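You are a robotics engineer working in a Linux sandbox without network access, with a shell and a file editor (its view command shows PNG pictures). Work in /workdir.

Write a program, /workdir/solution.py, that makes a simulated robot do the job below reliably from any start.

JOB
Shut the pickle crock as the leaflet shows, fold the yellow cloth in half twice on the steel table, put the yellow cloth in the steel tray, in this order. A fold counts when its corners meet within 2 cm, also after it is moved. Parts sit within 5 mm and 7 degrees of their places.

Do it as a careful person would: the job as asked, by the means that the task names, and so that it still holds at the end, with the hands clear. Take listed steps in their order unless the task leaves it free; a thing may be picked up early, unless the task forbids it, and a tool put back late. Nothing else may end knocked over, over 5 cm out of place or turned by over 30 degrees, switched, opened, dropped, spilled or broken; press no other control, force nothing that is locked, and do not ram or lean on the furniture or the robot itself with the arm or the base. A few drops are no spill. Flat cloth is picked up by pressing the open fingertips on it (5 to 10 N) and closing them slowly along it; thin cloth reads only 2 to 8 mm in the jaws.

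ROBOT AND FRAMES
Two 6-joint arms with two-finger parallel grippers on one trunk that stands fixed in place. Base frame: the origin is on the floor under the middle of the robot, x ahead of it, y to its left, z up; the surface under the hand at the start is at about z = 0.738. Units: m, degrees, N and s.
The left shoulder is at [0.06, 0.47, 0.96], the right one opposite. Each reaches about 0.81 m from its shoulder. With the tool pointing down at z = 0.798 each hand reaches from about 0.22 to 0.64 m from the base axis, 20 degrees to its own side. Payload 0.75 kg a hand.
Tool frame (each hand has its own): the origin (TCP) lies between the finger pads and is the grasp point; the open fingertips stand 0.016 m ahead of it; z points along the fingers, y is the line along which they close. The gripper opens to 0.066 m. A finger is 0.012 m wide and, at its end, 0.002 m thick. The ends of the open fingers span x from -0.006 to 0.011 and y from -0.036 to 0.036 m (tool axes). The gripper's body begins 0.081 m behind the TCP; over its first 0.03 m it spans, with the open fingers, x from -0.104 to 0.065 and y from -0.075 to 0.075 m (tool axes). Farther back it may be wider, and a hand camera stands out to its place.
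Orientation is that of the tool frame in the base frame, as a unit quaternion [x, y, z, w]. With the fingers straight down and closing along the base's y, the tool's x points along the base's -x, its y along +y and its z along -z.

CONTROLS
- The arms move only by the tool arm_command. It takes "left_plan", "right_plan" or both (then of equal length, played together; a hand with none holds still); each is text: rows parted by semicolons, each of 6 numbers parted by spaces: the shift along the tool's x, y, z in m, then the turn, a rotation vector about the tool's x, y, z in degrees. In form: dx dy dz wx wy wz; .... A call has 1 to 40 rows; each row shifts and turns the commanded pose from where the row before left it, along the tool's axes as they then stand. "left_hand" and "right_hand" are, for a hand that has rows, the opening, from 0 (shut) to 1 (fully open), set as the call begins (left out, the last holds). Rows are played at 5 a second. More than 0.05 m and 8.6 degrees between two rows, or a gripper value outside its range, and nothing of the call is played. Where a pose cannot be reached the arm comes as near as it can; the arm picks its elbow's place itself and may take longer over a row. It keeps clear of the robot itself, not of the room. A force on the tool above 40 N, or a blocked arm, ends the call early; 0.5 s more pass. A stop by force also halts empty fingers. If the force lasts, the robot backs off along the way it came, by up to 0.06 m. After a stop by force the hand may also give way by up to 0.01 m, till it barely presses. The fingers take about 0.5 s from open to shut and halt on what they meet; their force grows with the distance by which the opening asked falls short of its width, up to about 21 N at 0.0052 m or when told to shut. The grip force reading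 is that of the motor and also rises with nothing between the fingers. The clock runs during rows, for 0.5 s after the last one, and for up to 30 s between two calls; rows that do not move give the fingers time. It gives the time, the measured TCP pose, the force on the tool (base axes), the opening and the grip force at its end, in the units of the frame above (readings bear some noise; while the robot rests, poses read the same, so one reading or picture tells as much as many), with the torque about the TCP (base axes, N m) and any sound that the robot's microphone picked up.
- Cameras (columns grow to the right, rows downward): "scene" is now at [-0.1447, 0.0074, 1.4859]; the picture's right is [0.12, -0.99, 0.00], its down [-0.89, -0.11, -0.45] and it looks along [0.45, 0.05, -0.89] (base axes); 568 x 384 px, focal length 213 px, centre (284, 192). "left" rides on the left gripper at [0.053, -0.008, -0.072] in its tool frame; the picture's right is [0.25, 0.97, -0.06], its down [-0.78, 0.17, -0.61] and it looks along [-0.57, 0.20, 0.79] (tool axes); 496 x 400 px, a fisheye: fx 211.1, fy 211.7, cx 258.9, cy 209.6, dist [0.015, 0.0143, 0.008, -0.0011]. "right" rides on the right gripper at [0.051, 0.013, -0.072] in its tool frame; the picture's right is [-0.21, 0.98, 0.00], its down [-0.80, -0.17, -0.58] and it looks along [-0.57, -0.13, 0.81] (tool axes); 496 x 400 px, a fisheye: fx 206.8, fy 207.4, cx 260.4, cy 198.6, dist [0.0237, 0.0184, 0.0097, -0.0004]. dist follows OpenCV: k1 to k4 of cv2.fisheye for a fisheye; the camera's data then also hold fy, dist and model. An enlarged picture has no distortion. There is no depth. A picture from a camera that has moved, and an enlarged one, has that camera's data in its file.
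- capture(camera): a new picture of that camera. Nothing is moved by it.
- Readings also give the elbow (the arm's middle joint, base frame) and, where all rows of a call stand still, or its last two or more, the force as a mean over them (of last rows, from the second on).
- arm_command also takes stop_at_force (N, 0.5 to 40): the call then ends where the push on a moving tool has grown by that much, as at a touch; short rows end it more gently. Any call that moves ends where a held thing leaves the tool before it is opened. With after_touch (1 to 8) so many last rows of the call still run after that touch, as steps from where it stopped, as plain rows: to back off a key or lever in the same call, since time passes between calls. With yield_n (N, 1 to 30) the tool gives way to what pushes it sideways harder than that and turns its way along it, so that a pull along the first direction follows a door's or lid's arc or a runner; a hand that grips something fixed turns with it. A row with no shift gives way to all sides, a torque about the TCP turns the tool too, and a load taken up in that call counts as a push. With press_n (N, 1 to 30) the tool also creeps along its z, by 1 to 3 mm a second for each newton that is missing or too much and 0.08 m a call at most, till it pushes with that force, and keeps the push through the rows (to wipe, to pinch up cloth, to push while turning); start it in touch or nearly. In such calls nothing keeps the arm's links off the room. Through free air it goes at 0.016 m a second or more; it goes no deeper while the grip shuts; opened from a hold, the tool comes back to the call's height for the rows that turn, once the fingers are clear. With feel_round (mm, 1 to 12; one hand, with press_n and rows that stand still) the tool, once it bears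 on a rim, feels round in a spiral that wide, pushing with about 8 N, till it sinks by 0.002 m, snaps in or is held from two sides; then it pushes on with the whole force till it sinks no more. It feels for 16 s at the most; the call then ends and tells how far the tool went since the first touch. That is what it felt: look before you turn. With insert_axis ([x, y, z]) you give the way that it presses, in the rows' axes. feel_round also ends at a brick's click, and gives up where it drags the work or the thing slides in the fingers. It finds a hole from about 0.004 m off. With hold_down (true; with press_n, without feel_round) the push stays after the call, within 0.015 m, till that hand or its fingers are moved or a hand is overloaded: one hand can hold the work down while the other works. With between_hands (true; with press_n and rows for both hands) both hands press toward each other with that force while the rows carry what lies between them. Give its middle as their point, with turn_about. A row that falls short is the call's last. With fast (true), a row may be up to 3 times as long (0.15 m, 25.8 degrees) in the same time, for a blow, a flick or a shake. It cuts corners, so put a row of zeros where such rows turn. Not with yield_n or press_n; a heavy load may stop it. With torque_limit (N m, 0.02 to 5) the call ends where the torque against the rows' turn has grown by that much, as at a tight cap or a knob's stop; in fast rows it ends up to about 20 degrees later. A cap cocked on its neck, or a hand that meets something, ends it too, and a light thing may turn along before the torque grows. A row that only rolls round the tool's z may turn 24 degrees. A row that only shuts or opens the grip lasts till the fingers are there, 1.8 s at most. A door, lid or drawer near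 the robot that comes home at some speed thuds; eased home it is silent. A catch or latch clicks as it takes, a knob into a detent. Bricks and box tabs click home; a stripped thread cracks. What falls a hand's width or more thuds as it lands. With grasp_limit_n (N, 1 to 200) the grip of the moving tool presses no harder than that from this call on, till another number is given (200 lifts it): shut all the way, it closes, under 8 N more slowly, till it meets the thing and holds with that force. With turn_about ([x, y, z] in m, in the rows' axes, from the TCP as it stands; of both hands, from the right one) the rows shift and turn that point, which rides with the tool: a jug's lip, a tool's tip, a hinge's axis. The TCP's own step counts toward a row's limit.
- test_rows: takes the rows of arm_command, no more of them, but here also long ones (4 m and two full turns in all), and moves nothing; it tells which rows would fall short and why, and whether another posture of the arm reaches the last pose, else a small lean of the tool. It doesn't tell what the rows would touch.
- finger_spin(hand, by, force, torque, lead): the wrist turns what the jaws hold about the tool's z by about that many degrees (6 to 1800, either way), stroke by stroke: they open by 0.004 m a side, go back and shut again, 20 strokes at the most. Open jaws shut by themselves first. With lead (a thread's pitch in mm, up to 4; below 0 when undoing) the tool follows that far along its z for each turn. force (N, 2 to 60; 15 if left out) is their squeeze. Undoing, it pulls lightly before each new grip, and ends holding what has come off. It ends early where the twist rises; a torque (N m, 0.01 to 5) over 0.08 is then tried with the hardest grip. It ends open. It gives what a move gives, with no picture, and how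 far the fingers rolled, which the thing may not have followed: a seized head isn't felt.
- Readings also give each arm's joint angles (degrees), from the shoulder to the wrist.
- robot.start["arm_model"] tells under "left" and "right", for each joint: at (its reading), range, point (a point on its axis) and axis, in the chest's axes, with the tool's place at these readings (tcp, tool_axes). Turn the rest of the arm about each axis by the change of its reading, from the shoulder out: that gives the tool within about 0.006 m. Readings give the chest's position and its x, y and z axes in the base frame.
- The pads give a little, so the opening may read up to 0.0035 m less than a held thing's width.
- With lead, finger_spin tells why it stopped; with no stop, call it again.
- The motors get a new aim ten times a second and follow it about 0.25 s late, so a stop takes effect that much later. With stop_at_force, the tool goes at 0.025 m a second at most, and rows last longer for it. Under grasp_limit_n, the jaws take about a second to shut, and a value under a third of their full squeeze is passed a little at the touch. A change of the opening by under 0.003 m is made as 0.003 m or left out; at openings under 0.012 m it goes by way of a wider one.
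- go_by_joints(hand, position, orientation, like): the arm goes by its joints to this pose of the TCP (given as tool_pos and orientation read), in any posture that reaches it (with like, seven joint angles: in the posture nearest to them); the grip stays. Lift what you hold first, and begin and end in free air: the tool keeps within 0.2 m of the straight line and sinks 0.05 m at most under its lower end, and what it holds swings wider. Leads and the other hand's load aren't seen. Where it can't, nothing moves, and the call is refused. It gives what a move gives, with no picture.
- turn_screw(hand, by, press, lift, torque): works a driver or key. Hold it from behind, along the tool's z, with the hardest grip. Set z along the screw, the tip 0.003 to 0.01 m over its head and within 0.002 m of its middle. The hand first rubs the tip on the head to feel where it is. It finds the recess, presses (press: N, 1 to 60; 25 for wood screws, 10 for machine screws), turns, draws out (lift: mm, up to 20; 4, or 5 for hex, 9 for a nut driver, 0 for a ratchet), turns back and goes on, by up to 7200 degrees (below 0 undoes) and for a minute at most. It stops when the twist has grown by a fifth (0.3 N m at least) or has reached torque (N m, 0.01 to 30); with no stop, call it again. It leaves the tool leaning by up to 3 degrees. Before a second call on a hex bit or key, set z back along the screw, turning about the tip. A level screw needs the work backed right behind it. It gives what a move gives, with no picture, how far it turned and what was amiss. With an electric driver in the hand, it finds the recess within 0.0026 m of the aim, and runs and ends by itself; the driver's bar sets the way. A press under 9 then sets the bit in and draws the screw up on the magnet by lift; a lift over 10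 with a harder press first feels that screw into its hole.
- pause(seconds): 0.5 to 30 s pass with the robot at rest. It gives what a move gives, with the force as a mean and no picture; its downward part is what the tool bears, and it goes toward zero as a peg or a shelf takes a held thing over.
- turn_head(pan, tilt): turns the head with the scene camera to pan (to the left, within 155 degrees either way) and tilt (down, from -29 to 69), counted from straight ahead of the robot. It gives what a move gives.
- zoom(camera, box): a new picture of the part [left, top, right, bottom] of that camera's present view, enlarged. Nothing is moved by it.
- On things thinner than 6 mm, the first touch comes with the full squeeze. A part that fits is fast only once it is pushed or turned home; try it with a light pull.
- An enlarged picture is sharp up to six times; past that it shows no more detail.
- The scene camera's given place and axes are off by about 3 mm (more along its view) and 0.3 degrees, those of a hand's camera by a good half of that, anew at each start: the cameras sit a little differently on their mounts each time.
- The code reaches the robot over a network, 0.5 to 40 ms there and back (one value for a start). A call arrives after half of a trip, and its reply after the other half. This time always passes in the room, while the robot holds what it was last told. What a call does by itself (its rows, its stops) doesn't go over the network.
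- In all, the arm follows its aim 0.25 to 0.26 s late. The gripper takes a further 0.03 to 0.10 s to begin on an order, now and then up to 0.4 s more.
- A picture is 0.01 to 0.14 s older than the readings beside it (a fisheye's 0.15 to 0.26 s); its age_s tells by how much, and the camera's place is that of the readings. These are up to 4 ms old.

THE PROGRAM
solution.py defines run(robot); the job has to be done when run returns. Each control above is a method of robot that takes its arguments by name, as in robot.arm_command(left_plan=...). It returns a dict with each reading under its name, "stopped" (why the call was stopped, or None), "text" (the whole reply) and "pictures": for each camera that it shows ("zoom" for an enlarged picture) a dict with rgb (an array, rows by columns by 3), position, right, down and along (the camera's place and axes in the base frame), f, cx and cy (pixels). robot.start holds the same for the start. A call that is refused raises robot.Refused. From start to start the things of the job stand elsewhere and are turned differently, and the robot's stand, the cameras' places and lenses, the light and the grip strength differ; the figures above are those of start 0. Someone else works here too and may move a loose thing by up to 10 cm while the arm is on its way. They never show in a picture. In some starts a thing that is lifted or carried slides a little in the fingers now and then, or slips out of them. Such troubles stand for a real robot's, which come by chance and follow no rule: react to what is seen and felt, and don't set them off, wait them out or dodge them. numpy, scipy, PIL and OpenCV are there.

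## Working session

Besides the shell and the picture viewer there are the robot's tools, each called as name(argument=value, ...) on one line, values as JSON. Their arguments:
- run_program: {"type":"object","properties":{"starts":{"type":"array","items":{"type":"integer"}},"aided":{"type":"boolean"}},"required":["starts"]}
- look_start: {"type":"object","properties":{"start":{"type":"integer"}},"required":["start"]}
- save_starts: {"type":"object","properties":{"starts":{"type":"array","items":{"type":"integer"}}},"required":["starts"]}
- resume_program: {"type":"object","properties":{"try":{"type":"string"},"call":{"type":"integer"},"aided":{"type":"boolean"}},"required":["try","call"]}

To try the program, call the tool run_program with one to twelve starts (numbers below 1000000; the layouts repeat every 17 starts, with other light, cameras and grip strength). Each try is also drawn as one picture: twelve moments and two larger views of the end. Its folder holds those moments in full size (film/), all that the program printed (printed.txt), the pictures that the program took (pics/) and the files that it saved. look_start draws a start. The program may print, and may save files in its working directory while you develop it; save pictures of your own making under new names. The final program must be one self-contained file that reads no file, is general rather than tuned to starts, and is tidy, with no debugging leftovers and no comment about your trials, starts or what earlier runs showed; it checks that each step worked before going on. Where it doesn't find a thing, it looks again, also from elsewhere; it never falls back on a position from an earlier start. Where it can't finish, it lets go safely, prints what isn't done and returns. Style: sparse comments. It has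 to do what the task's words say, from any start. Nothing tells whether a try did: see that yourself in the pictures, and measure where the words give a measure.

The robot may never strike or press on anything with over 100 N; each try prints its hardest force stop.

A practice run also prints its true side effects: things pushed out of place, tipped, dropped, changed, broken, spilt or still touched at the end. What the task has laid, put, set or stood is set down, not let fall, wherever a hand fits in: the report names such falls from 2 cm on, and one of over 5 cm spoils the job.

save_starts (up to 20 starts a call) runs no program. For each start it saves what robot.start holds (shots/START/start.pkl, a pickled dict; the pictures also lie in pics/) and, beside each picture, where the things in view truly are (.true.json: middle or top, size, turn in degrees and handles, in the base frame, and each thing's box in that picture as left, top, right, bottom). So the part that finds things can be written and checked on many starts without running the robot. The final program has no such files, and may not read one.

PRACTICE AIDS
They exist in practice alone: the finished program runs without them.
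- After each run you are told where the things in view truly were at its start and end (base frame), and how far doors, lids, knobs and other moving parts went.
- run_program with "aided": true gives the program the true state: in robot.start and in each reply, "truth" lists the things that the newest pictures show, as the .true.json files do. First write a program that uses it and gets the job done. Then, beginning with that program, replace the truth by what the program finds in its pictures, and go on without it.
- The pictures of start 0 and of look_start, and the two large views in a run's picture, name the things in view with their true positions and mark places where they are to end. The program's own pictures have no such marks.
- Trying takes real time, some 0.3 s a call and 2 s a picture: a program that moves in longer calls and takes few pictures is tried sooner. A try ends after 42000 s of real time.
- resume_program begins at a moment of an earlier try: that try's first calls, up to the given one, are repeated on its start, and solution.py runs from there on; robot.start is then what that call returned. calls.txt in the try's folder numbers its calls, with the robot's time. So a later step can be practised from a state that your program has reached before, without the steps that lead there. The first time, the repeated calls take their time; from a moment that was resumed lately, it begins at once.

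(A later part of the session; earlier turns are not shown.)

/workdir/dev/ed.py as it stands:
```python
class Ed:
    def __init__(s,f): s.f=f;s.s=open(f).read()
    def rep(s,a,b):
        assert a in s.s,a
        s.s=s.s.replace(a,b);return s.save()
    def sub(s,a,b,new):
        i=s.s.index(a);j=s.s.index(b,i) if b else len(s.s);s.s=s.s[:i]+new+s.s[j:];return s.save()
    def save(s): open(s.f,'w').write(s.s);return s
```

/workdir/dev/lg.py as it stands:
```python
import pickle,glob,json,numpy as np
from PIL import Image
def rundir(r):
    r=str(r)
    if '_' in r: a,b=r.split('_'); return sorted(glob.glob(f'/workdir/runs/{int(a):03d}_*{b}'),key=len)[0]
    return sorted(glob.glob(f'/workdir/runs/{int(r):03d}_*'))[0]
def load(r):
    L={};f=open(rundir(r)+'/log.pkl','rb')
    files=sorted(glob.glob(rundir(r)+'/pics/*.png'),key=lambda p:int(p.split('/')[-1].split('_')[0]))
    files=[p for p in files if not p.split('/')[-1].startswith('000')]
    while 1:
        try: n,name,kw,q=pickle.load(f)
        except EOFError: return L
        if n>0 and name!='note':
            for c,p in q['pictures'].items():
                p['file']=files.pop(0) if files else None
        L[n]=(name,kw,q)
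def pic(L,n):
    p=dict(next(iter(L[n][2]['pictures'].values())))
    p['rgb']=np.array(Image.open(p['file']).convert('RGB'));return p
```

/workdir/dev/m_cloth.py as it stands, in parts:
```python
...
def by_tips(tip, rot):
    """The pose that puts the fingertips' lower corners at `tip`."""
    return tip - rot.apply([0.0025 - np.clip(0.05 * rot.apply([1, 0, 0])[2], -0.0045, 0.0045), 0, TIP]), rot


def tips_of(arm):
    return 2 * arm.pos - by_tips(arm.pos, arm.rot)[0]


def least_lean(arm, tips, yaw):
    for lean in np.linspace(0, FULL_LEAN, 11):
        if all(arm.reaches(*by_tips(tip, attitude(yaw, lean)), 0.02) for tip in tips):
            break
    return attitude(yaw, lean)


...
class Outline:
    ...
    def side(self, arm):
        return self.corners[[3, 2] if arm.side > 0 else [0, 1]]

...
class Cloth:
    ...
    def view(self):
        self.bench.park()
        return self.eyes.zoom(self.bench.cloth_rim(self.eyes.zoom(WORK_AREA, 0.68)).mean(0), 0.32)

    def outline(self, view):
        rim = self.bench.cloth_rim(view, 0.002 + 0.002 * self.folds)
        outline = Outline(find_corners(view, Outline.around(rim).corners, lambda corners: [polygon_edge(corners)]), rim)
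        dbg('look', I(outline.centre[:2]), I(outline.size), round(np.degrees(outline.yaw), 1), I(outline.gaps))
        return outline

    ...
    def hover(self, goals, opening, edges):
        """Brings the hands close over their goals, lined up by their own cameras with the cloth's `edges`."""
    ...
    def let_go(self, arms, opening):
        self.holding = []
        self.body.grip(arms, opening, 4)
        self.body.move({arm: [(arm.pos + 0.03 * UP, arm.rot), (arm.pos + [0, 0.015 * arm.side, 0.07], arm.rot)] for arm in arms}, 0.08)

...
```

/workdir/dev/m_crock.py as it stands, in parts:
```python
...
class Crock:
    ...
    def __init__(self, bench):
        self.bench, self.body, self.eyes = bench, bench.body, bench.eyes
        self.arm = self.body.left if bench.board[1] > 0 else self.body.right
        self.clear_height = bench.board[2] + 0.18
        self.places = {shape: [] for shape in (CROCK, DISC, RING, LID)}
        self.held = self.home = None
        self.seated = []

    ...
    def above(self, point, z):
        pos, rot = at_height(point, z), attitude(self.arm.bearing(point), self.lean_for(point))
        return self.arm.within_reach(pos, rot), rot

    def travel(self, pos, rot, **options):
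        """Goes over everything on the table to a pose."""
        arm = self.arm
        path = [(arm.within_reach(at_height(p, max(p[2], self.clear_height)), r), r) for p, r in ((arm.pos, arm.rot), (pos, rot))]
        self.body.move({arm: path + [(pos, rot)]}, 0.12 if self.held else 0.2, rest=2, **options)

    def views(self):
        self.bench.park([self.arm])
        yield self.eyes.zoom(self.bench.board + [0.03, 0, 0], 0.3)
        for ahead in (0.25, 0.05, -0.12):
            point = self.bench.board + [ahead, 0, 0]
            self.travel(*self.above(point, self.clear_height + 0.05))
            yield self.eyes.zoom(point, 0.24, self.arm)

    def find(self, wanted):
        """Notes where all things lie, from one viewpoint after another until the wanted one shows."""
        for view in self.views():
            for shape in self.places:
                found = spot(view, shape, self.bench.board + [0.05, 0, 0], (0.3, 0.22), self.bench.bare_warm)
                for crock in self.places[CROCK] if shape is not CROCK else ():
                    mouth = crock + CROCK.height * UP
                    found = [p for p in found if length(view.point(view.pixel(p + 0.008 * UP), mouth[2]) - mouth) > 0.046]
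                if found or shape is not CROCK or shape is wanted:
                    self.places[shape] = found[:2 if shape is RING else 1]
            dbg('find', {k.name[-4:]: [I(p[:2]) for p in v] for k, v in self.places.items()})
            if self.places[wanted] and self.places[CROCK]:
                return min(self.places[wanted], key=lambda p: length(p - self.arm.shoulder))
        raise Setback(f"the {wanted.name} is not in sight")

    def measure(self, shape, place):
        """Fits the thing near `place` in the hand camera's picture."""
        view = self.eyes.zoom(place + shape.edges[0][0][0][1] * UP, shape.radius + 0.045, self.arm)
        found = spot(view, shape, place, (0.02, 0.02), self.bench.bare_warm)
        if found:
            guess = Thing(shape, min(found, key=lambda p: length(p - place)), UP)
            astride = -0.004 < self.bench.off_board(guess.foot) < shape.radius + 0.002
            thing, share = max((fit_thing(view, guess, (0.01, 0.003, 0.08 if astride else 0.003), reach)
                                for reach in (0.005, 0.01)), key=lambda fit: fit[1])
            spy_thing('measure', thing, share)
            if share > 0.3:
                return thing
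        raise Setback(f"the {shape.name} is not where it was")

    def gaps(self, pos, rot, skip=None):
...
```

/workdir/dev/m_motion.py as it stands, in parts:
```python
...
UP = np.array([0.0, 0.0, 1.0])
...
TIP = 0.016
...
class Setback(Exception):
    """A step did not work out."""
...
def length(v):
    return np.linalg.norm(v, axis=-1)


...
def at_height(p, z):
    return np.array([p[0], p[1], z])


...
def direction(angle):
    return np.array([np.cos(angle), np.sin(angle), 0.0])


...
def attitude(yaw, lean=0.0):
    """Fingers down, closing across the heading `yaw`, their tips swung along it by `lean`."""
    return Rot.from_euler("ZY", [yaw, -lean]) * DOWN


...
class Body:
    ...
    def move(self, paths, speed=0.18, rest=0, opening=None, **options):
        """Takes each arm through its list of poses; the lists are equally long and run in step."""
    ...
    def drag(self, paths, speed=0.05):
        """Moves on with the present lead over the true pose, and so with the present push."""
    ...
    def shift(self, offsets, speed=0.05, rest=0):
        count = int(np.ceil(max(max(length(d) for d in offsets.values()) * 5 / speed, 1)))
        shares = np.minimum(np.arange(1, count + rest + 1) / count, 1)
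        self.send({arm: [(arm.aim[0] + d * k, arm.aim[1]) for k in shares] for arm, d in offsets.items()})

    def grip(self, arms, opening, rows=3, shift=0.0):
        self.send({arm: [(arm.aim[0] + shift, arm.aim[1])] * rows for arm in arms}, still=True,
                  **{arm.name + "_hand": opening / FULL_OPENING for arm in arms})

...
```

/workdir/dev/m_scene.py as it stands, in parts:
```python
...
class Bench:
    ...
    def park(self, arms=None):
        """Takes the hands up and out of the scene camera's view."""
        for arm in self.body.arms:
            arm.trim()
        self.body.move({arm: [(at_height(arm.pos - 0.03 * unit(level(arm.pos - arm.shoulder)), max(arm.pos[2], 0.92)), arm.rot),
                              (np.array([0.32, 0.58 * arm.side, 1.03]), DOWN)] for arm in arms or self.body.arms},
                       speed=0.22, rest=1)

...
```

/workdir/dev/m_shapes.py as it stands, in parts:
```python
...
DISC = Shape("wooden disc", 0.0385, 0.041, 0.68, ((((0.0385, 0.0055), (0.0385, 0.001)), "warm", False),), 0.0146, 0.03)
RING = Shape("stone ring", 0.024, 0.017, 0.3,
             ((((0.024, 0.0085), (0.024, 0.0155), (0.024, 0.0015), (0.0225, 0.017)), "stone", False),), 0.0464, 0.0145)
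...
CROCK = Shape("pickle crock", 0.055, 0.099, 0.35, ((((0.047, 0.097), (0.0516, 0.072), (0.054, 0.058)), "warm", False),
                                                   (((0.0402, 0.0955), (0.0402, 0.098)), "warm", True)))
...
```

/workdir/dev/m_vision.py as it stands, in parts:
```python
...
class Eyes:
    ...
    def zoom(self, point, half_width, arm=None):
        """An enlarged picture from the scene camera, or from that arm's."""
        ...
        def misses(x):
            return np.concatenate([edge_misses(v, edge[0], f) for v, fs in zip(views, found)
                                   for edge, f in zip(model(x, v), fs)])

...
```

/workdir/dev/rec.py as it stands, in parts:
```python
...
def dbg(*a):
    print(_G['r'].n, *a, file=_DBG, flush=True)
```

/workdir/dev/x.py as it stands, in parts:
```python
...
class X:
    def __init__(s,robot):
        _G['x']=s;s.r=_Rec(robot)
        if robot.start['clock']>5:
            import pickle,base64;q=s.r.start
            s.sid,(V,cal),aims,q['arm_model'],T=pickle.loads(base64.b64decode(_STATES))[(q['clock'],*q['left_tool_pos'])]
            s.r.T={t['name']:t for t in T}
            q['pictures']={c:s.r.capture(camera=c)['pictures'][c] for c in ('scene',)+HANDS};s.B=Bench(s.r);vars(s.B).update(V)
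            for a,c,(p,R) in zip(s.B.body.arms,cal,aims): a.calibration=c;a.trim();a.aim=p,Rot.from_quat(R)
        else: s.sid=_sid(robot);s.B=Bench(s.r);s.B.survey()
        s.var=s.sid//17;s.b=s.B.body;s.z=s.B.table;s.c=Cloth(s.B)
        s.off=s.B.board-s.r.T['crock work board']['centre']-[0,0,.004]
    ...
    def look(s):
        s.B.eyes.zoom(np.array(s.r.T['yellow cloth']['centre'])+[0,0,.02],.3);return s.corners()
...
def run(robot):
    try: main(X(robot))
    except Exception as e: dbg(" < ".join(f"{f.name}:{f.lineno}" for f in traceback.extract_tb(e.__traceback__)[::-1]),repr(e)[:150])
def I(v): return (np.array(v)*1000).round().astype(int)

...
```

```bash
cd /workdir/dev; python - <<'EOF'
from ed import Ed
Ed('m_shapes.py').rep('"stone ring", 0.024, 0.017, 0.3,','"stone ring", 0.024, 0.017, 0.2,')
e=Ed('m_crock.py')
e.sub("    def views(self):","    def find(self","""    def views(self):
        self.bench.park([self.arm])
        yield self.eyes.zoom(self.bench.board + [0.03, 0, 0], 0.3)
        for offset in product((0.22, 0.06, -0.1), (-0.07, 0.07), [0]):
            point = self.bench.board + offset
            self.travel(*self.above(point, self.clear_height + 0.05))
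            yield self.eyes.zoom(point, 0.15, self.arm)

""")
e.rep("""                    self.places[shape] = found[:2 if shape is RING else 1]
""","""                    self.places[shape] = found[:2 if shape is RING and len(self.seated) < 2 else 1]
""")
e.rep("""                for crock in self.places[CROCK] if shape""","""                found = [p for p in found if sum(length(p - miss) < 0.004 for miss in self.misses) < 2]
                for crock in self.places[CROCK] if shape""")
e.rep("""                return thing
        raise Setback(f"the {shape.name} is not where""","""                return thing
        self.misses.append(place)
        raise Setback(f"the {shape.name} is not where""")
e.rep("self.seated = []","self.seated, self.misses = [], []")
e.rep("dbg('find', {k.name[-4:]: [I(p[:2]) for p in v] for k, v in self.places.items()})","dbg('find', wanted.name[-4:], *[I(p[:2]) for p in self.places[wanted]])")
Ed('d3').rep("if tag in('calib',","if 'true' in r or tag in('find','measure','held','lower','slid','calib',")
EOF
python st.py 061 26:220,180 29:266,230
cat > r2.py <<'EOF'
def main(x):
    c=x.c;arm=x.b.right;T=x.r.T['cloth tray'];tray=at_height(T['top']+x.off,x.z);yaw=np.radians(T['yaw']+90)
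    aside=direction(yaw+np.pi/2);rot=least_lean(arm,[tray+.19*aside],yaw);A=np.array([direction(yaw),aside,UP]).T
    def note():
        C=x.look();print(I((tips_of(arm)-tray)@A)[1:],I((C[0]-tray)@A),*I((C[[3,2,1]]-C[0])@A))
    note()
    for out,up in ST:
        x.b.move({arm:[by_tips(tray+.008*direction(yaw)+min(out,(tips_of(arm)-tray)@aside)*aside+up*UP,rot)]},.06);note()
    c.let_go([arm],.04);note()
ST=(.16,.06),(.11,.058),(.06,.055),(.03,.042),(0,.03),(-.022,.022),(-.044,.015)
EOF
python -c "
from lg import *
print([t for t in load('061_start26')[0][2]['truth'] if t['name']=='cloth tray'])"; ./mk r2.py
```

```text
[{'name': 'cloth tray', 'top': [0.423, -0.456, 0.742], 'size': [0.204, 0.269], 'yaw': -94.0}]
```

resume_program(try="061_start26", call=220, aided=true)

```text
start 26: the program ran to its end; ended at 320 s after 0 calls; force stops 0; side effects: drying cloth is still touched; picture: runs/062_start26/film.png
truly, at the start (base frame, m): wooden disc middle [0.426, 0.297, 0.767], turned -110.0 degrees; stone ring middle [0.441, 0.129, 0.755], turned -9.0 degrees; stone ring middle [0.627, 0.124, 0.751], turned 57.0 degrees; crock lid middle [0.338, 0.17, 0.767], turned -95.0 degrees; yellow cloth middle [0.425, -0.126, 0.739], its own corners [[0.296, 0.083, 0.739], [0.258, -0.312, 0.743], [0.555, -0.337, 0.739], [0.59, 0.059, 0.74]], 100% lying open; steel table top [0.569, -0.141, 0.738], turned -95.0 degrees; cloth tray top [0.423, -0.456, 0.742], turned -94.0 degrees; crock work board middle [0.446, 0.207, 0.742], turned -95.0 degrees; pickle crock middle [0.552, 0.239, 0.796], turned -95.0 degrees; steel tray middle [0.423, -0.456, 0.749], turned -94.0 degrees
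truly, at the end (base frame, m): wooden disc middle [0.426, 0.297, 0.767], turned -110.0 degrees; stone ring middle [0.441, 0.129, 0.755], turned -9.0 degrees; stone ring middle [0.627, 0.124, 0.751], turned 57.0 degrees; crock lid middle [0.338, 0.17, 0.767], turned -95.0 degrees; yellow cloth middle [0.43, -0.245, 0.748], its own corners [[0.525, -0.202, 0.741], [0.531, -0.197, 0.741], [0.526, -0.205, 0.746], [0.521, -0.194, 0.739]], 22% lying open; steel table top [0.569, -0.141, 0.738], turned -95.0 degrees; cloth tray top [0.423, -0.456, 0.742], turned -94.0 degrees; steel tray middle [0.423, -0.456, 0.749], turned -94.0 degrees; pickle crock leaflet middle [0.761, -0.095, 0.871], turned -95.0 degrees
```

```bash
cd /workdir/dev; cat > sh.py <<'EOF'
# sh.py cols scale [crop l,t,r,b] : zoom pictures of the newest run(s)
import sys,glob
from PIL import Image
cols,sc=int(sys.argv[1]),float(sys.argv[2]);k=int(sys.argv[4]) if len(sys.argv)>4 else 1;sl=eval('slice(%s)'%(sys.argv[5] if len(sys.argv)>5 else 'None'));I=[]
for d in sorted(glob.glob('/workdir/runs/*'))[-k:]:
    for f in sorted(glob.glob(d+'/pics/*zoom.png'),key=lambda p:int(p.split('/')[-1].split('_')[0]))[sl]:
        i=Image.open(f).convert('RGB')
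        if i.size[0]==i.size[1]: i=i.resize((384,384));j=Image.new('RGB',(568,384));j.paste(i,(92,0));i=j
        if len(sys.argv)>3: i=i.crop(eval(sys.argv[3]))
        I.append(i.resize((int(i.size[0]*sc),int(i.size[1]*sc)),Image.BICUBIC))
w,h=I[0].size;W=Image.new('RGB',(cols*(w+2),-(-len(I)//cols)*(h+2)))
for n,i in enumerate(I): W.paste(i,(n%cols*(w+2),n//cols*(h+2)))
W.save('/workdir/v/a.png')
EOF
python sh.py 5 1 150,60,420,320
```

```text
Traceback (most recent call last):
  File "/workdir/dev/sh.py", line 11, in <module>
    w,h=I[0].size;W=Image.new('RGB',(cols*(w+2),-(-len(I)//cols)*(h+2)))
        ~^^^
IndexError: list index out of range
```

View /workdir/v/a.png

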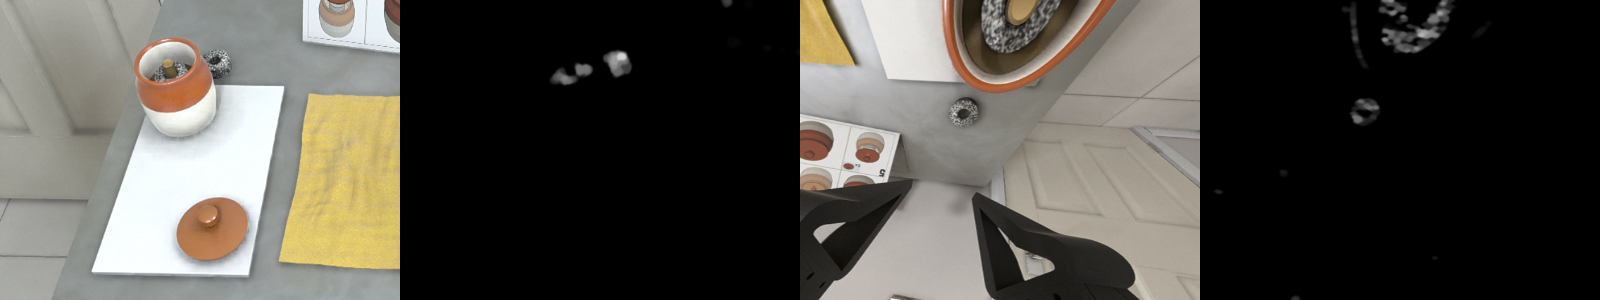

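```bash
cd /workdir/dev; cat ../runs/062_start26/dbg.txt; python -c "
from lg import *
for L,n in((load('062_start26'),0),(load('061_start26'),220)): q=L[n][2];print(q['clock'],q['left_tool_pos'],q['right_tool_pos'],q['right_gripper_width'])"
```

```text
0 __init__:1357 < run:1375 KeyError((319.8, 0.3238, 0.5825, 1.0208))
319.8 [0.3238, 0.5825, 1.0208] [0.4304, -0.2783, 0.7709] 0.0068
319.8 [0.324, 0.5824, 1.021] [0.4303, -0.2783, 0.7708] 0.0068
```

```bash
cd /workdir/dev; sed -i "s/(q\['clock'\],\*q\['left_tool_pos'\])/q['clock']/" st.py x.py; python st.py 061 26:220,180 29:266,230; ./mk r2.py
```

```text
(no output)
```

resume_program(try="061_start26", call=220, aided=true)

```text
start 26: the program ran to its end; ended at 332 s after 21 calls; force stops 0; side effects: none; picture: runs/063_start26/film.png
truly, at the start (base frame, m): wooden disc middle [0.426, 0.297, 0.767], turned -110.0 degrees; stone ring middle [0.441, 0.129, 0.755], turned -9.0 degrees; stone ring middle [0.627, 0.124, 0.751], turned 57.0 degrees; crock lid middle [0.338, 0.17, 0.767], turned -95.0 degrees; yellow cloth middle [0.425, -0.126, 0.739], its own corners [[0.296, 0.083, 0.739], [0.258, -0.312, 0.743], [0.555, -0.337, 0.739], [0.59, 0.059, 0.74]], 100% lying open; steel table top [0.569, -0.141, 0.738], turned -95.0 degrees; cloth tray top [0.423, -0.456, 0.742], turned -94.0 degrees; crock work board middle [0.446, 0.207, 0.742], turned -95.0 degrees; pickle crock middle [0.552, 0.239, 0.796], turned -95.0 degrees; steel tray middle [0.423, -0.456, 0.749], turned -94.0 degrees
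truly, at the end (base frame, m): wooden disc middle [0.426, 0.297, 0.767], turned -110.0 degrees; stone ring middle [0.441, 0.129, 0.755], turned -9.0 degrees; stone ring middle [0.627, 0.124, 0.751], turned 57.0 degrees; crock lid middle [0.338, 0.17, 0.767], turned -95.0 degrees; yellow cloth middle [0.429, -0.459, 0.748], its own corners [[0.526, -0.409, 0.744], [0.533, -0.413, 0.745], [0.53, -0.424, 0.75], [0.519, -0.395, 0.743]], 24% lying open; steel table top [0.569, -0.141, 0.738], turned -95.0 degrees; cloth tray top [0.423, -0.456, 0.742], turned -94.0 degrees; steel tray middle [0.423, -0.456, 0.749], turned -94.0 degrees
[177  16] [ 84 260   3] [-5  8 -2] [ 1 -3  5] [6 5 0]
[160  50] [ 88 227   3] [-5  9 -2] [ 1 -3  4] [6 5 0]
[113  52] [ 95 177   3] [-5  8 -2] [ 0 -4  4] [6 4 0]
[64 49] [ 87 149   3] [-5  7 -2] [ 3 -7  6] [7 2 0]
[36 42] [ 97 116  19] [ -7   9 -13] [  4 -14  10] [ 7 -3  4]
[ 6 32] [102  85   6] [-8 13 -1] [  4 -15   5] [ 6 -5  0]
[-16  24] [99 73  6] [-8 13 -1] [  5 -16   5] [ 7 -4  1]
[-38  16] [99 54  6] [-8 13 -1] [  5 -15   5] [ 7 -4  1]
[-47  75] [99 54  6] [-8 13 -1] [  5 -15   6] [ 7 -4  1]
```

```bash
cd /workdir/dev; cat ../runs/063*/dbg.txt; python sh.py 5 1 150,60,420,320
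```

```text
(no output)
```

View /workdir/v/a.png

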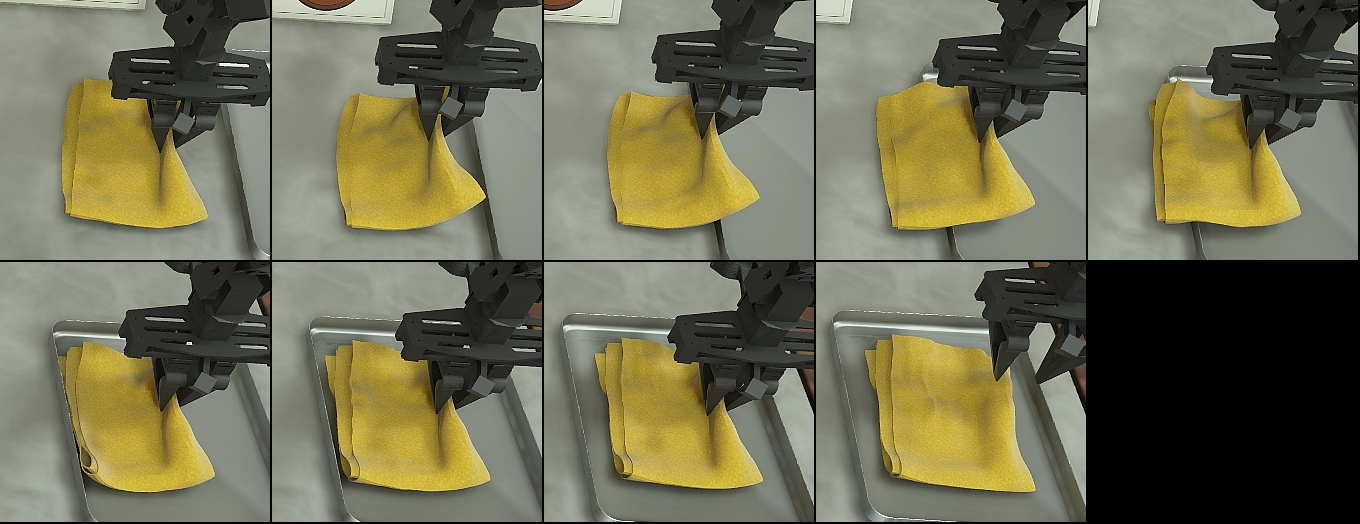

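```bash
cd /workdir/dev; sed -i 's/^ST=.*/ST=(.16,.06),(.11,.085),(.07,.09),(.04,.085),(.015,.06),(-.01,.035),(-.04,.015)/' r2.py; ./mk r2.py
```

```text
(no output)
```

resume_program(try="061_start26", call=220, aided=true)

```text
start 26: the program ran to its end; ended at 332 s after 21 calls; force stops 0; side effects: none; picture: runs/064_start26/film.png
truly, at the start (base frame, m): wooden disc middle [0.426, 0.297, 0.767], turned -110.0 degrees; stone ring middle [0.441, 0.129, 0.755], turned -9.0 degrees; stone ring middle [0.627, 0.124, 0.751], turned 57.0 degrees; crock lid middle [0.338, 0.17, 0.767], turned -95.0 degrees; yellow cloth middle [0.425, -0.126, 0.739], its own corners [[0.296, 0.083, 0.739], [0.258, -0.312, 0.743], [0.555, -0.337, 0.739], [0.59, 0.059, 0.74]], 100% lying open; steel table top [0.569, -0.141, 0.738], turned -95.0 degrees; cloth tray top [0.423, -0.456, 0.742], turned -94.0 degrees; crock work board middle [0.446, 0.207, 0.742], turned -95.0 degrees; pickle crock middle [0.552, 0.239, 0.796], turned -95.0 degrees; steel tray middle [0.423, -0.456, 0.749], turned -94.0 degrees
truly, at the end (base frame, m): wooden disc middle [0.426, 0.297, 0.767], turned -110.0 degrees; stone ring middle [0.441, 0.129, 0.755], turned -9.0 degrees; stone ring middle [0.627, 0.124, 0.751], turned 57.0 degrees; crock lid middle [0.338, 0.17, 0.767], turned -95.0 degrees; yellow cloth middle [0.429, -0.455, 0.748], its own corners [[0.527, -0.406, 0.745], [0.533, -0.409, 0.747], [0.528, -0.419, 0.751], [0.523, -0.397, 0.743]], 24% lying open; steel table top [0.569, -0.141, 0.738], turned -95.0 degrees; cloth tray top [0.423, -0.456, 0.742], turned -94.0 degrees; steel tray middle [0.423, -0.456, 0.749], turned -94.0 degrees
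[177  16] [ 84 260   3] [-5  8 -2] [ 1 -3  5] [6 5 0]
[160  51] [ 88 227   3] [-5  8 -2] [ 1 -3  4] [6 4 0]
[113  78] [ 92 152   3] [-3  9 -2] [ 0 -3  4] [7 4 0]
[74 83] [ 89 129   3] [-4  7 -2] [ 0 -2 11] [5 3 2]
[44 79] [ 95 105  25] [-5 10 -2] [ -1 -10   3] [ 4 -2  2]
[20 62] [100  72   7] [-4 10 -2] [ -1 -14   4] [ 5 -4  1]
[-4 37] [101  74   7] [-5  9 -2] [  0 -13   5] [ 5 -3  2]
[-33  17] [100  57   7] [-5  9 -2] [  2 -13   5] [ 5 -3  2]
[-43  77] [100  57   7] [-5  9 -2] [  2 -13   6] [ 6 -3  2]
```

```bash
cd /workdir/dev; sed -i 's/^ST=.*/ST=(.17,.08),(.17,.155),(.07,.155),(.06,.11),(.03,.07),(-.005,.035),(-.04,.015)/' r2.py; ./mk r2.py
```

```text
(no output)
```

resume_program(try="061_start26", call=220, aided=true)

```text
start 26: the program ran to its end; ended at 335 s after 21 calls; force stops 0; side effects: none; picture: runs/065_start26/film.png
truly, at the start (base frame, m): wooden disc middle [0.426, 0.297, 0.767], turned -110.0 degrees; stone ring middle [0.441, 0.129, 0.755], turned -9.0 degrees; stone ring middle [0.627, 0.124, 0.751], turned 57.0 degrees; crock lid middle [0.338, 0.17, 0.767], turned -95.0 degrees; yellow cloth middle [0.425, -0.126, 0.739], its own corners [[0.296, 0.083, 0.739], [0.258, -0.312, 0.743], [0.555, -0.337, 0.739], [0.59, 0.059, 0.74]], 100% lying open; steel table top [0.569, -0.141, 0.738], turned -95.0 degrees; cloth tray top [0.423, -0.456, 0.742], turned -94.0 degrees; crock work board middle [0.446, 0.207, 0.742], turned -95.0 degrees; pickle crock middle [0.552, 0.239, 0.796], turned -95.0 degrees; steel tray middle [0.423, -0.456, 0.749], turned -94.0 degrees
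truly, at the end (base frame, m): wooden disc middle [0.426, 0.297, 0.767], turned -110.0 degrees; stone ring middle [0.441, 0.129, 0.755], turned -9.0 degrees; stone ring middle [0.627, 0.124, 0.751], turned 57.0 degrees; crock lid middle [0.338, 0.17, 0.767], turned -95.0 degrees; yellow cloth middle [0.421, -0.448, 0.754], its own corners [[0.489, -0.405, 0.745], [0.493, -0.397, 0.745], [0.489, -0.394, 0.748], [0.488, -0.405, 0.743]], 20% lying open; steel table top [0.569, -0.141, 0.738], turned -95.0 degrees; cloth tray top [0.423, -0.456, 0.742], turned -94.0 degrees; steel tray middle [0.423, -0.456, 0.749], turned -94.0 degrees
[177  16] [ 84 260   3] [-5  8 -2] [ 1 -3  5] [6 5 0]
[170  70] [ 88 217   3] [-4  9 -2] [ 0 -3  4] [6 4 0]
[170 144] [ 49 169  24] [-1  4 -5] [ 7 10 21] [1 0 5]
[ 73 149] [53 69 29] [-1  5 -5] [ 7 10 21] [2 1 5]
[ 64 114] [61 67  7] [ 0  0 -2] [3 6 9] [ 2  2 -1]
[34 73] [68 72  7] [-1  0 -2] [6 9 0] [ 6  6 -1]
[ 1 37] [67 73  7] [-1  0 -2] [ 3 14  3] [ 4  7 -1]
[-33  17] [62 54  7] [-1  1 -2] [-3 12  3] [ 2  8 -1]
[-43  77] [62 55  7] [-1  0 -2] [-1 11  3] [3 8 0]
```

```bash
cd /workdir/dev; python sh.py 7 0.75 150,60,420,320 2 1,8
```

```text
(no output)
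```

View /workdir/v/a.png

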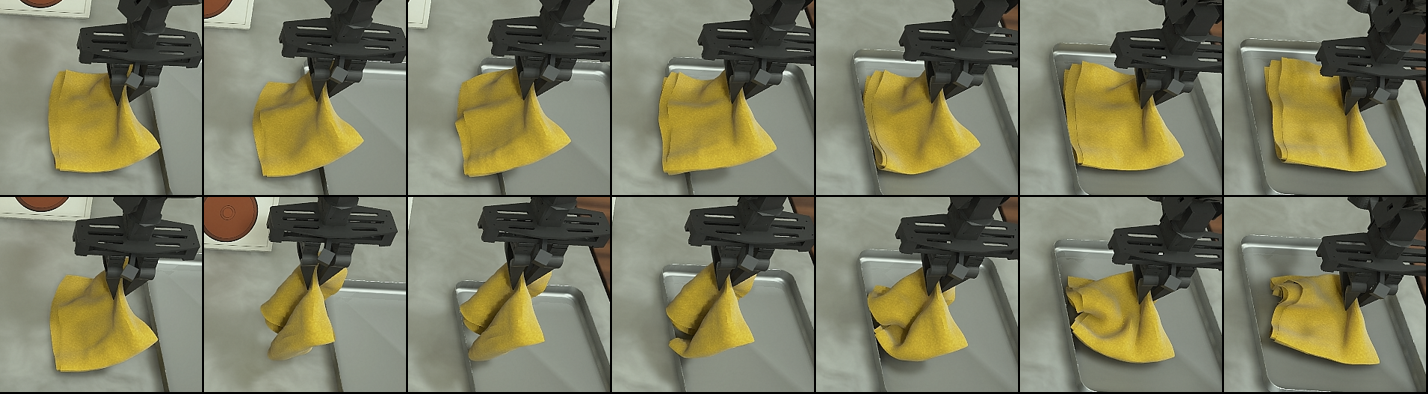

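```bash
cd /workdir/dev; sed -i 's/^ST=.*/ST=(.16,.06),(.12,.105),(.07,.108),(.05,.1),(.02,.065),(-.01,.035),(-.04,.015)/' r2.py; ./mk r2.py
```

```text
(no output)
```

resume_program(try="061_start26", call=220, aided=true)

```text
start 26: the program ran to its end; ended at 333 s after 21 calls; force stops 0; side effects: none; picture: runs/066_start26/film.png
truly, at the start (base frame, m): wooden disc middle [0.426, 0.297, 0.767], turned -110.0 degrees; stone ring middle [0.441, 0.129, 0.755], turned -9.0 degrees; stone ring middle [0.627, 0.124, 0.751], turned 57.0 degrees; crock lid middle [0.338, 0.17, 0.767], turned -95.0 degrees; yellow cloth middle [0.425, -0.126, 0.739], its own corners [[0.296, 0.083, 0.739], [0.258, -0.312, 0.743], [0.555, -0.337, 0.739], [0.59, 0.059, 0.74]], 100% lying open; steel table top [0.569, -0.141, 0.738], turned -95.0 degrees; cloth tray top [0.423, -0.456, 0.742], turned -94.0 degrees; crock work board middle [0.446, 0.207, 0.742], turned -95.0 degrees; pickle crock middle [0.552, 0.239, 0.796], turned -95.0 degrees; steel tray middle [0.423, -0.456, 0.749], turned -94.0 degrees
truly, at the end (base frame, m): wooden disc middle [0.426, 0.297, 0.767], turned -110.0 degrees; stone ring middle [0.441, 0.129, 0.755], turned -9.0 degrees; stone ring middle [0.627, 0.124, 0.751], turned 57.0 degrees; crock lid middle [0.338, 0.17, 0.767], turned -95.0 degrees; yellow cloth middle [0.429, -0.456, 0.748], its own corners [[0.527, -0.406, 0.745], [0.533, -0.41, 0.746], [0.528, -0.421, 0.751], [0.522, -0.396, 0.743]], 24% lying open; steel table top [0.569, -0.141, 0.738], turned -95.0 degrees; cloth tray top [0.423, -0.456, 0.742], turned -94.0 degrees; steel tray middle [0.423, -0.456, 0.749], turned -94.0 degrees
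[177  16] [ 84 260   3] [-5  8 -2] [ 1 -3  5] [6 5 0]
[160  50] [ 88 227   3] [-5  9 -2] [ 1 -3  4] [6 5 0]
[123  98] [ 80 135   2] [-2  9 -1] [2 0 7] [8 3 1]
[ 73 103] [ 80 118   9] [-6  4 -8] [ 3 -4 13] [5 0 2]
[53 95] [ 88 104  25] [-5 10 -2] [  0 -14   3] [ 5 -4  1]
[24 68] [97 72  7] [-3 12 -2] [ -3 -16   4] [ 4 -5  1]
[-5 37] [100  73   7] [-5 10 -2] [  1 -15   5] [ 5 -4  1]
[-34  18] [100  57   7] [-7 10 -2] [  2 -15   5] [ 6 -4  1]
[-45  78] [100  57   7] [-6 10 -2] [  2 -15   6] [ 6 -4  1]
```

resume_program(try="061_start29", call=266, aided=true)

```text
start 29: the program ran to its end; ended at 386 s after 21 calls; force stops 0; side effects: none; picture: runs/067_start29/film.png
truly, at the start (base frame, m): wooden disc middle [0.475, 0.447, 0.778], turned -96.0 degrees; stone ring middle [0.501, 0.3, 0.766], turned -44.0 degrees; stone ring middle [0.732, 0.301, 0.758], turned 173.0 degrees; crock lid middle [0.385, 0.355, 0.778], turned -96.0 degrees; yellow cloth middle [0.446, 0.055, 0.75], its own corners [[0.313, 0.261, 0.75], [0.285, -0.135, 0.754], [0.582, -0.153, 0.75], [0.607, 0.244, 0.751]], 100% lying open; steel table top [0.61, 0.04, 0.75], turned -96.0 degrees; cloth tray top [0.449, -0.284, 0.754], turned -106.0 degrees; steel tray middle [0.449, -0.284, 0.761], turned -106.0 degrees; crock work board middle [0.493, 0.39, 0.754], turned -96.0 degrees
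truly, at the end (base frame, m): wooden disc middle [0.475, 0.447, 0.778], turned -96.0 degrees; stone ring middle [0.501, 0.3, 0.766], turned -44.0 degrees; stone ring middle [0.732, 0.301, 0.758], turned 173.0 degrees; crock lid middle [0.385, 0.355, 0.778], turned -96.0 degrees; yellow cloth middle [0.449, -0.282, 0.761], its own corners [[0.546, -0.232, 0.757], [0.552, -0.235, 0.759], [0.545, -0.236, 0.767], [0.553, -0.219, 0.756]], 25% lying open; steel table top [0.61, 0.04, 0.75], turned -96.0 degrees; cloth tray top [0.449, -0.284, 0.754], turned -106.0 degrees; steel tray middle [0.449, -0.284, 0.761], turned -106.0 degrees; crock work board middle [0.493, 0.39, 0.754], turned -96.0 degrees; pickle crock middle [0.6, 0.421, 0.807], turned -96.0 degrees
[177   6] [ 54 282   2] [ 7 -4 -2] [-6  6  9] [8 9 2]
[156  47] [ 66 250   2] [ 7 -5 -2] [-4  6  9] [ 7  7 -1]
[122  96] [ 76 164   2] [ 6 -8 -2] [-3  6  1] [ 6  7 -2]
[ 72 102] [ 75 130   5] [ 7  3 -5] [-6  2  7] [5 1 1]
[52 95] [ 76 127  11] [ 7  1 -7] [-5  2  9] [5 0 1]
[22 61] [77 98 14] [ 3  4 12] [-2 -2  7] [7 1 4]
[-6 33] [78 95 11] [ 3  6 11] [-2 -2  8] [7 1 3]
[-36  13] [79 77  7] [ 3 14 -1] [-1 -4 10] [ 7 -2  2]
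[-51  75] [79 77  7] [ 3 14 -1] [ 0 -4 10] [ 7 -1  2]
```

```bash
cd /workdir/dev; python sh.py 7 0.75 150,60,420,320 2 2,9
```

```text
(no output)
```

View /workdir/v/a.png

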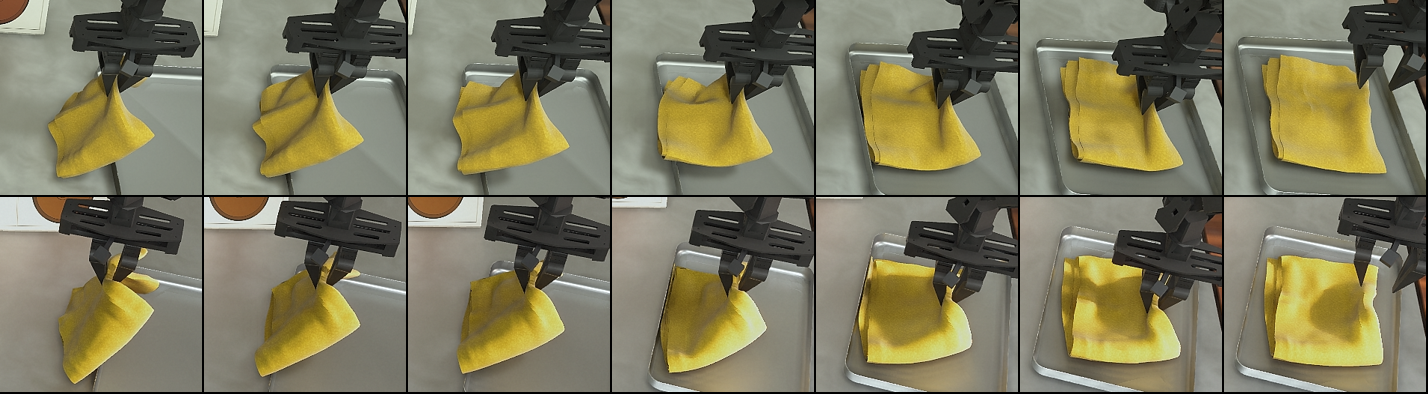

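```bash
cd /workdir/dev; sed -i 's/^ST=.*/ST=(.16,.06),(.12,.11),(.03,.115),(.075,.115),(.065,.095),(.025,.062),(-.01,.035),(-.04,.015)/' r2.py; ./mk r2.py
```

```text
(no output)
```

resume_program(try="061_start26", call=220, aided=true)

```text
start 26: the program ran to its end; ended at 334 s after 23 calls; force stops 0; side effects: none; picture: runs/068_start26/film.png
truly, at the start (base frame, m): wooden disc middle [0.426, 0.297, 0.767], turned -110.0 degrees; stone ring middle [0.441, 0.129, 0.755], turned -9.0 degrees; stone ring middle [0.627, 0.124, 0.751], turned 57.0 degrees; crock lid middle [0.338, 0.17, 0.767], turned -95.0 degrees; yellow cloth middle [0.425, -0.126, 0.739], its own corners [[0.296, 0.083, 0.739], [0.258, -0.312, 0.743], [0.555, -0.337, 0.739], [0.59, 0.059, 0.74]], 100% lying open; steel table top [0.569, -0.141, 0.738], turned -95.0 degrees; cloth tray top [0.423, -0.456, 0.742], turned -94.0 degrees; crock work board middle [0.446, 0.207, 0.742], turned -95.0 degrees; pickle crock middle [0.552, 0.239, 0.796], turned -95.0 degrees; steel tray middle [0.423, -0.456, 0.749], turned -94.0 degrees
truly, at the end (base frame, m): wooden disc middle [0.426, 0.297, 0.767], turned -110.0 degrees; stone ring middle [0.441, 0.129, 0.755], turned -9.0 degrees; stone ring middle [0.627, 0.124, 0.751], turned 57.0 degrees; crock lid middle [0.338, 0.17, 0.767], turned -95.0 degrees; yellow cloth middle [0.423, -0.457, 0.751], its own corners [[0.509, -0.453, 0.745], [0.51, -0.457, 0.745], [0.504, -0.459, 0.751], [0.509, -0.444, 0.743]], 20% lying open; steel table top [0.569, -0.141, 0.738], turned -95.0 degrees; cloth tray top [0.423, -0.456, 0.742], turned -94.0 degrees; steel tray middle [0.423, -0.456, 0.749], turned -94.0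 degrees
[177  16] [ 84 260   3] [-5  8 -2] [ 1 -3  5] [6 5 0]
[160  51] [ 88 227   3] [-5  8 -2] [ 1 -3  4] [6 4 0]
[123 103] [ 75 131   1] [-2  9  0] [2 2 9] [7 3 2]
[ 34 109] [71 31  5] [-2 11  0] [-1 -2  8] [ 1 -4  2]
[ 34 109] [68 34  5] [-1 11  0] [-3  0  6] [ 2 -4  2]
[34 97] [68 34  7] [-1 10 -2] [-4 -4  2] [ 1 -5  1]
[30 64] [68 36  7] [-1 10 -2] [-6 -6  4] [ 1 -4  1]
[-4 38] [70 30  7] [-1 10 -2] [-5 -5  5] [ 0 -5  1]
[-34  17] [84 10  7] [-1  9 -2] [-5 -6  9] [ 1 -5  0]
[-46  75] [86  9  7] [-1  9 -2] [-5 -6  6] [ 1 -4  0]
```

resume_program(try="061_start29", call=266, aided=true)

```text
start 29: the program ran to its end; ended at 387 s after 23 calls; force stops 0; side effects: none; picture: runs/069_start29/film.png
truly, at the start (base frame, m): wooden disc middle [0.475, 0.447, 0.778], turned -96.0 degrees; stone ring middle [0.501, 0.3, 0.766], turned -44.0 degrees; stone ring middle [0.732, 0.301, 0.758], turned 173.0 degrees; crock lid middle [0.385, 0.355, 0.778], turned -96.0 degrees; yellow cloth middle [0.446, 0.055, 0.75], its own corners [[0.313, 0.261, 0.75], [0.285, -0.135, 0.754], [0.582, -0.153, 0.75], [0.607, 0.244, 0.751]], 100% lying open; steel table top [0.61, 0.04, 0.75], turned -96.0 degrees; cloth tray top [0.449, -0.284, 0.754], turned -106.0 degrees; steel tray middle [0.449, -0.284, 0.761], turned -106.0 degrees; crock work board middle [0.493, 0.39, 0.754], turned -96.0 degrees
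truly, at the end (base frame, m): wooden disc middle [0.475, 0.447, 0.778], turned -96.0 degrees; stone ring middle [0.501, 0.3, 0.766], turned -44.0 degrees; stone ring middle [0.732, 0.301, 0.758], turned 173.0 degrees; crock lid middle [0.385, 0.355, 0.778], turned -96.0 degrees; yellow cloth middle [0.442, -0.283, 0.763], its own corners [[0.538, -0.238, 0.757], [0.543, -0.251, 0.757], [0.538, -0.251, 0.766], [0.544, -0.22, 0.754]], 24% lying open; steel table top [0.61, 0.04, 0.75], turned -96.0 degrees; cloth tray top [0.449, -0.284, 0.754], turned -106.0 degrees; steel tray middle [0.449, -0.284, 0.761], turned -106.0 degrees; crock work board middle [0.493, 0.39, 0.754], turned -96.0 degrees; pickle crock middle [0.6, 0.421, 0.807], turned -96.0 degrees
[177   6] [ 54 282   2] [ 7 -4 -2] [-6  6  9] [8 9 2]
[156  46] [ 66 249   2] [ 6 -4 -2] [-4  7  9] [ 7  8 -1]
[122 102] [ 74 159   2] [ 6 -7 -2] [-2  5  1] [ 7  5 -2]
[ 32 111] [70 67  6] [ 3 20 -2] [  2 -11   3] [ 8 -9  1]
[ 31 110] [70 67  6] [ 3 20 -2] [  2 -10   3] [ 8 -9  1]
[ 34 102] [71 67  7] [ 2 19 -2] [  3 -10   3] [ 7 -9  0]
[30 70] [72 68  7] [ 2 19 -3] [  3 -13   9] [  8 -10   0]
[-5 39] [72 68  7] [ 1 20 -3] [  3 -13   9] [  8 -10   0]
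[-35  16] [73 69  7] [ 1 19 -3] [  3 -14   9] [  7 -11   0]
[-50  79] [73 69  7] [ 1 19 -3] [  4 -12   9] [  8 -11   0]
```

```bash
cd /workdir/dev; python sh.py 7 0.75 150,60,420,320 2 3,10
```

```text
(no output)
```

View /workdir/v/a.png

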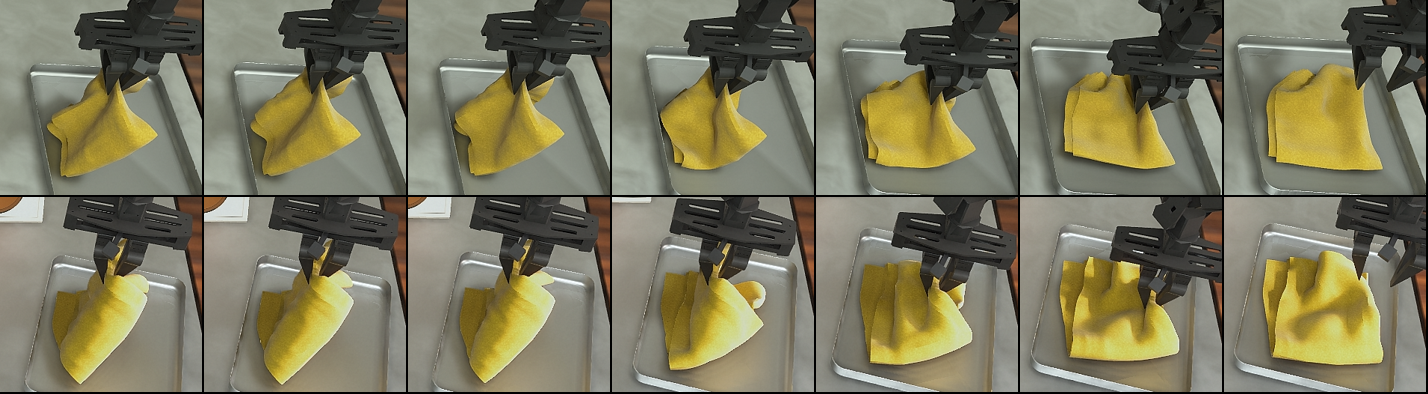

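```bash
cd /workdir/dev; python st.py 061 29:203 26:163 17:151; cat > r3.py <<'EOF'
def main(x):
    c=x.c;c.folds=2;arm=x.b.right;P=c.outline(c.view());A=np.array([P.ahead,P.aside,UP]).T;edge=at_height(P.side(arm).mean(0),x.z)
    rot=Rot.from_rotvec(np.radians(90-BETA)*P.ahead)*attitude(P.yaw);F=np.array([.0025,-.035,TIP])
    def note():
        C=x.look();x.B.eyes.zoom(arm.pos+arm.rot.apply(F*[1,.5,1]),.06,arm);print(I((arm.pos+arm.rot.apply(F)-edge)@A),I((C[0]-edge)@A),*I((C[[3,2,1]]-C[0])@A),arm.force,arm.width)
    pose=lambda y,z=0:(edge+y*P.aside+z*UP-rot.apply(F),rot)
    c.hover({arm:pose(-.015)},.066,None);free=arm.push
    for _ in range(14):
        x.b.shift({arm:-.003*UP},.02,2)
        if arm.push-free>3: break
    note()
    for y in (.005,.03):
        x.b.drag({arm:[(at_height(pose(y)[0],arm.pos[2]),arm.rot)]});note()
    x.b.grip([arm],.03,2);x.b.grip([arm],0,3);note()
BETA=35
EOF
./mk r3.py
```

```text
(no output)
```

resume_program(try="061_start26", call=163, aided=true)

```text
start 26: the program ran to its end; ended at 265 s after 28 calls; force stops 0; side effects: drying cloth is still touched; picture: runs/070_start26/film.png
truly, at the start (base frame, m): wooden disc middle [0.426, 0.297, 0.767], turned -110.0 degrees; stone ring middle [0.441, 0.129, 0.755], turned -9.0 degrees; stone ring middle [0.627, 0.124, 0.751], turned 57.0 degrees; crock lid middle [0.338, 0.17, 0.767], turned -95.0 degrees; yellow cloth middle [0.425, -0.126, 0.739], its own corners [[0.296, 0.083, 0.739], [0.258, -0.312, 0.743], [0.555, -0.337, 0.739], [0.59, 0.059, 0.74]], 100% lying open; steel table top [0.569, -0.141, 0.738], turned -95.0 degrees; cloth tray top [0.423, -0.456, 0.742], turned -94.0 degrees; crock work board middle [0.446, 0.207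, 0.742], turned -95.0 degrees; pickle crock middle [0.552, 0.239, 0.796], turned -95.0 degrees; steel tray middle [0.423, -0.456, 0.749], turned -94.0 degrees
truly, at the end (base frame, m): wooden disc middle [0.426, 0.297, 0.767], turned -110.0 degrees; stone ring middle [0.441, 0.129, 0.755], turned -9.0 degrees; stone ring middle [0.627, 0.124, 0.751], turned 57.0 degrees; crock lid middle [0.338, 0.17, 0.767], turned -95.0 degrees; yellow cloth middle [0.441, 0.02, 0.746], its own corners [[0.514, 0.092, 0.741], [0.52, 0.093, 0.74], [0.516, 0.09, 0.755], [0.508, 0.095, 0.739]], 23% lying open; cloth tray top [0.423, -0.456, 0.742], turned -94.0 degrees; crock work board middle [0.446, 0.207, 0.742], turned -95.0 degrees; pickle crock middle [0.558, 0.238, 0.796], turned -91.0 degrees; pickle crock leaflet middle [0.761, -0.095, 0.871], turned -95.0 degrees; spice stand leaflet middle [0.738, 0.072, 0.531], turned -92.0 degrees; steel tray middle [0.423, -0.456, 0.749], turned -94.0 degrees
[ -3 -17  -2] [ 75 135   3] [-6  6 -2] [ 4 -3  6] [ 7  7 -1] [-6.4 -5.4  7.5] 0.0654
[ 7 -7 -2] [ 75 135   3] [-6  6 -2] [ 4 -3  6] [ 7  7 -1] [-4.8 -7.7  7.6] 0.0657
[ 9 18 -2] [ 79 139   3] [-6  6 -2] [ 2 -3  9] [ 5  3 -1] [ -2.  -11.    8.8] 0.0657
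[-9 46 -7] [ 77 143   3] [-5  5 -2] [ 1 -2 14] [ 6 -1 -1] [-2.  -1.4  1.7] 0.0028
```

```bash
cd /workdir/dev; tail -1 ../runs/070*/dbg.txt; python sh.py 4 0.9 100,0,468,384 1 2,10
```

```text
6 look [451   5] [192 148] 16.9 [1 4 7 7]
```

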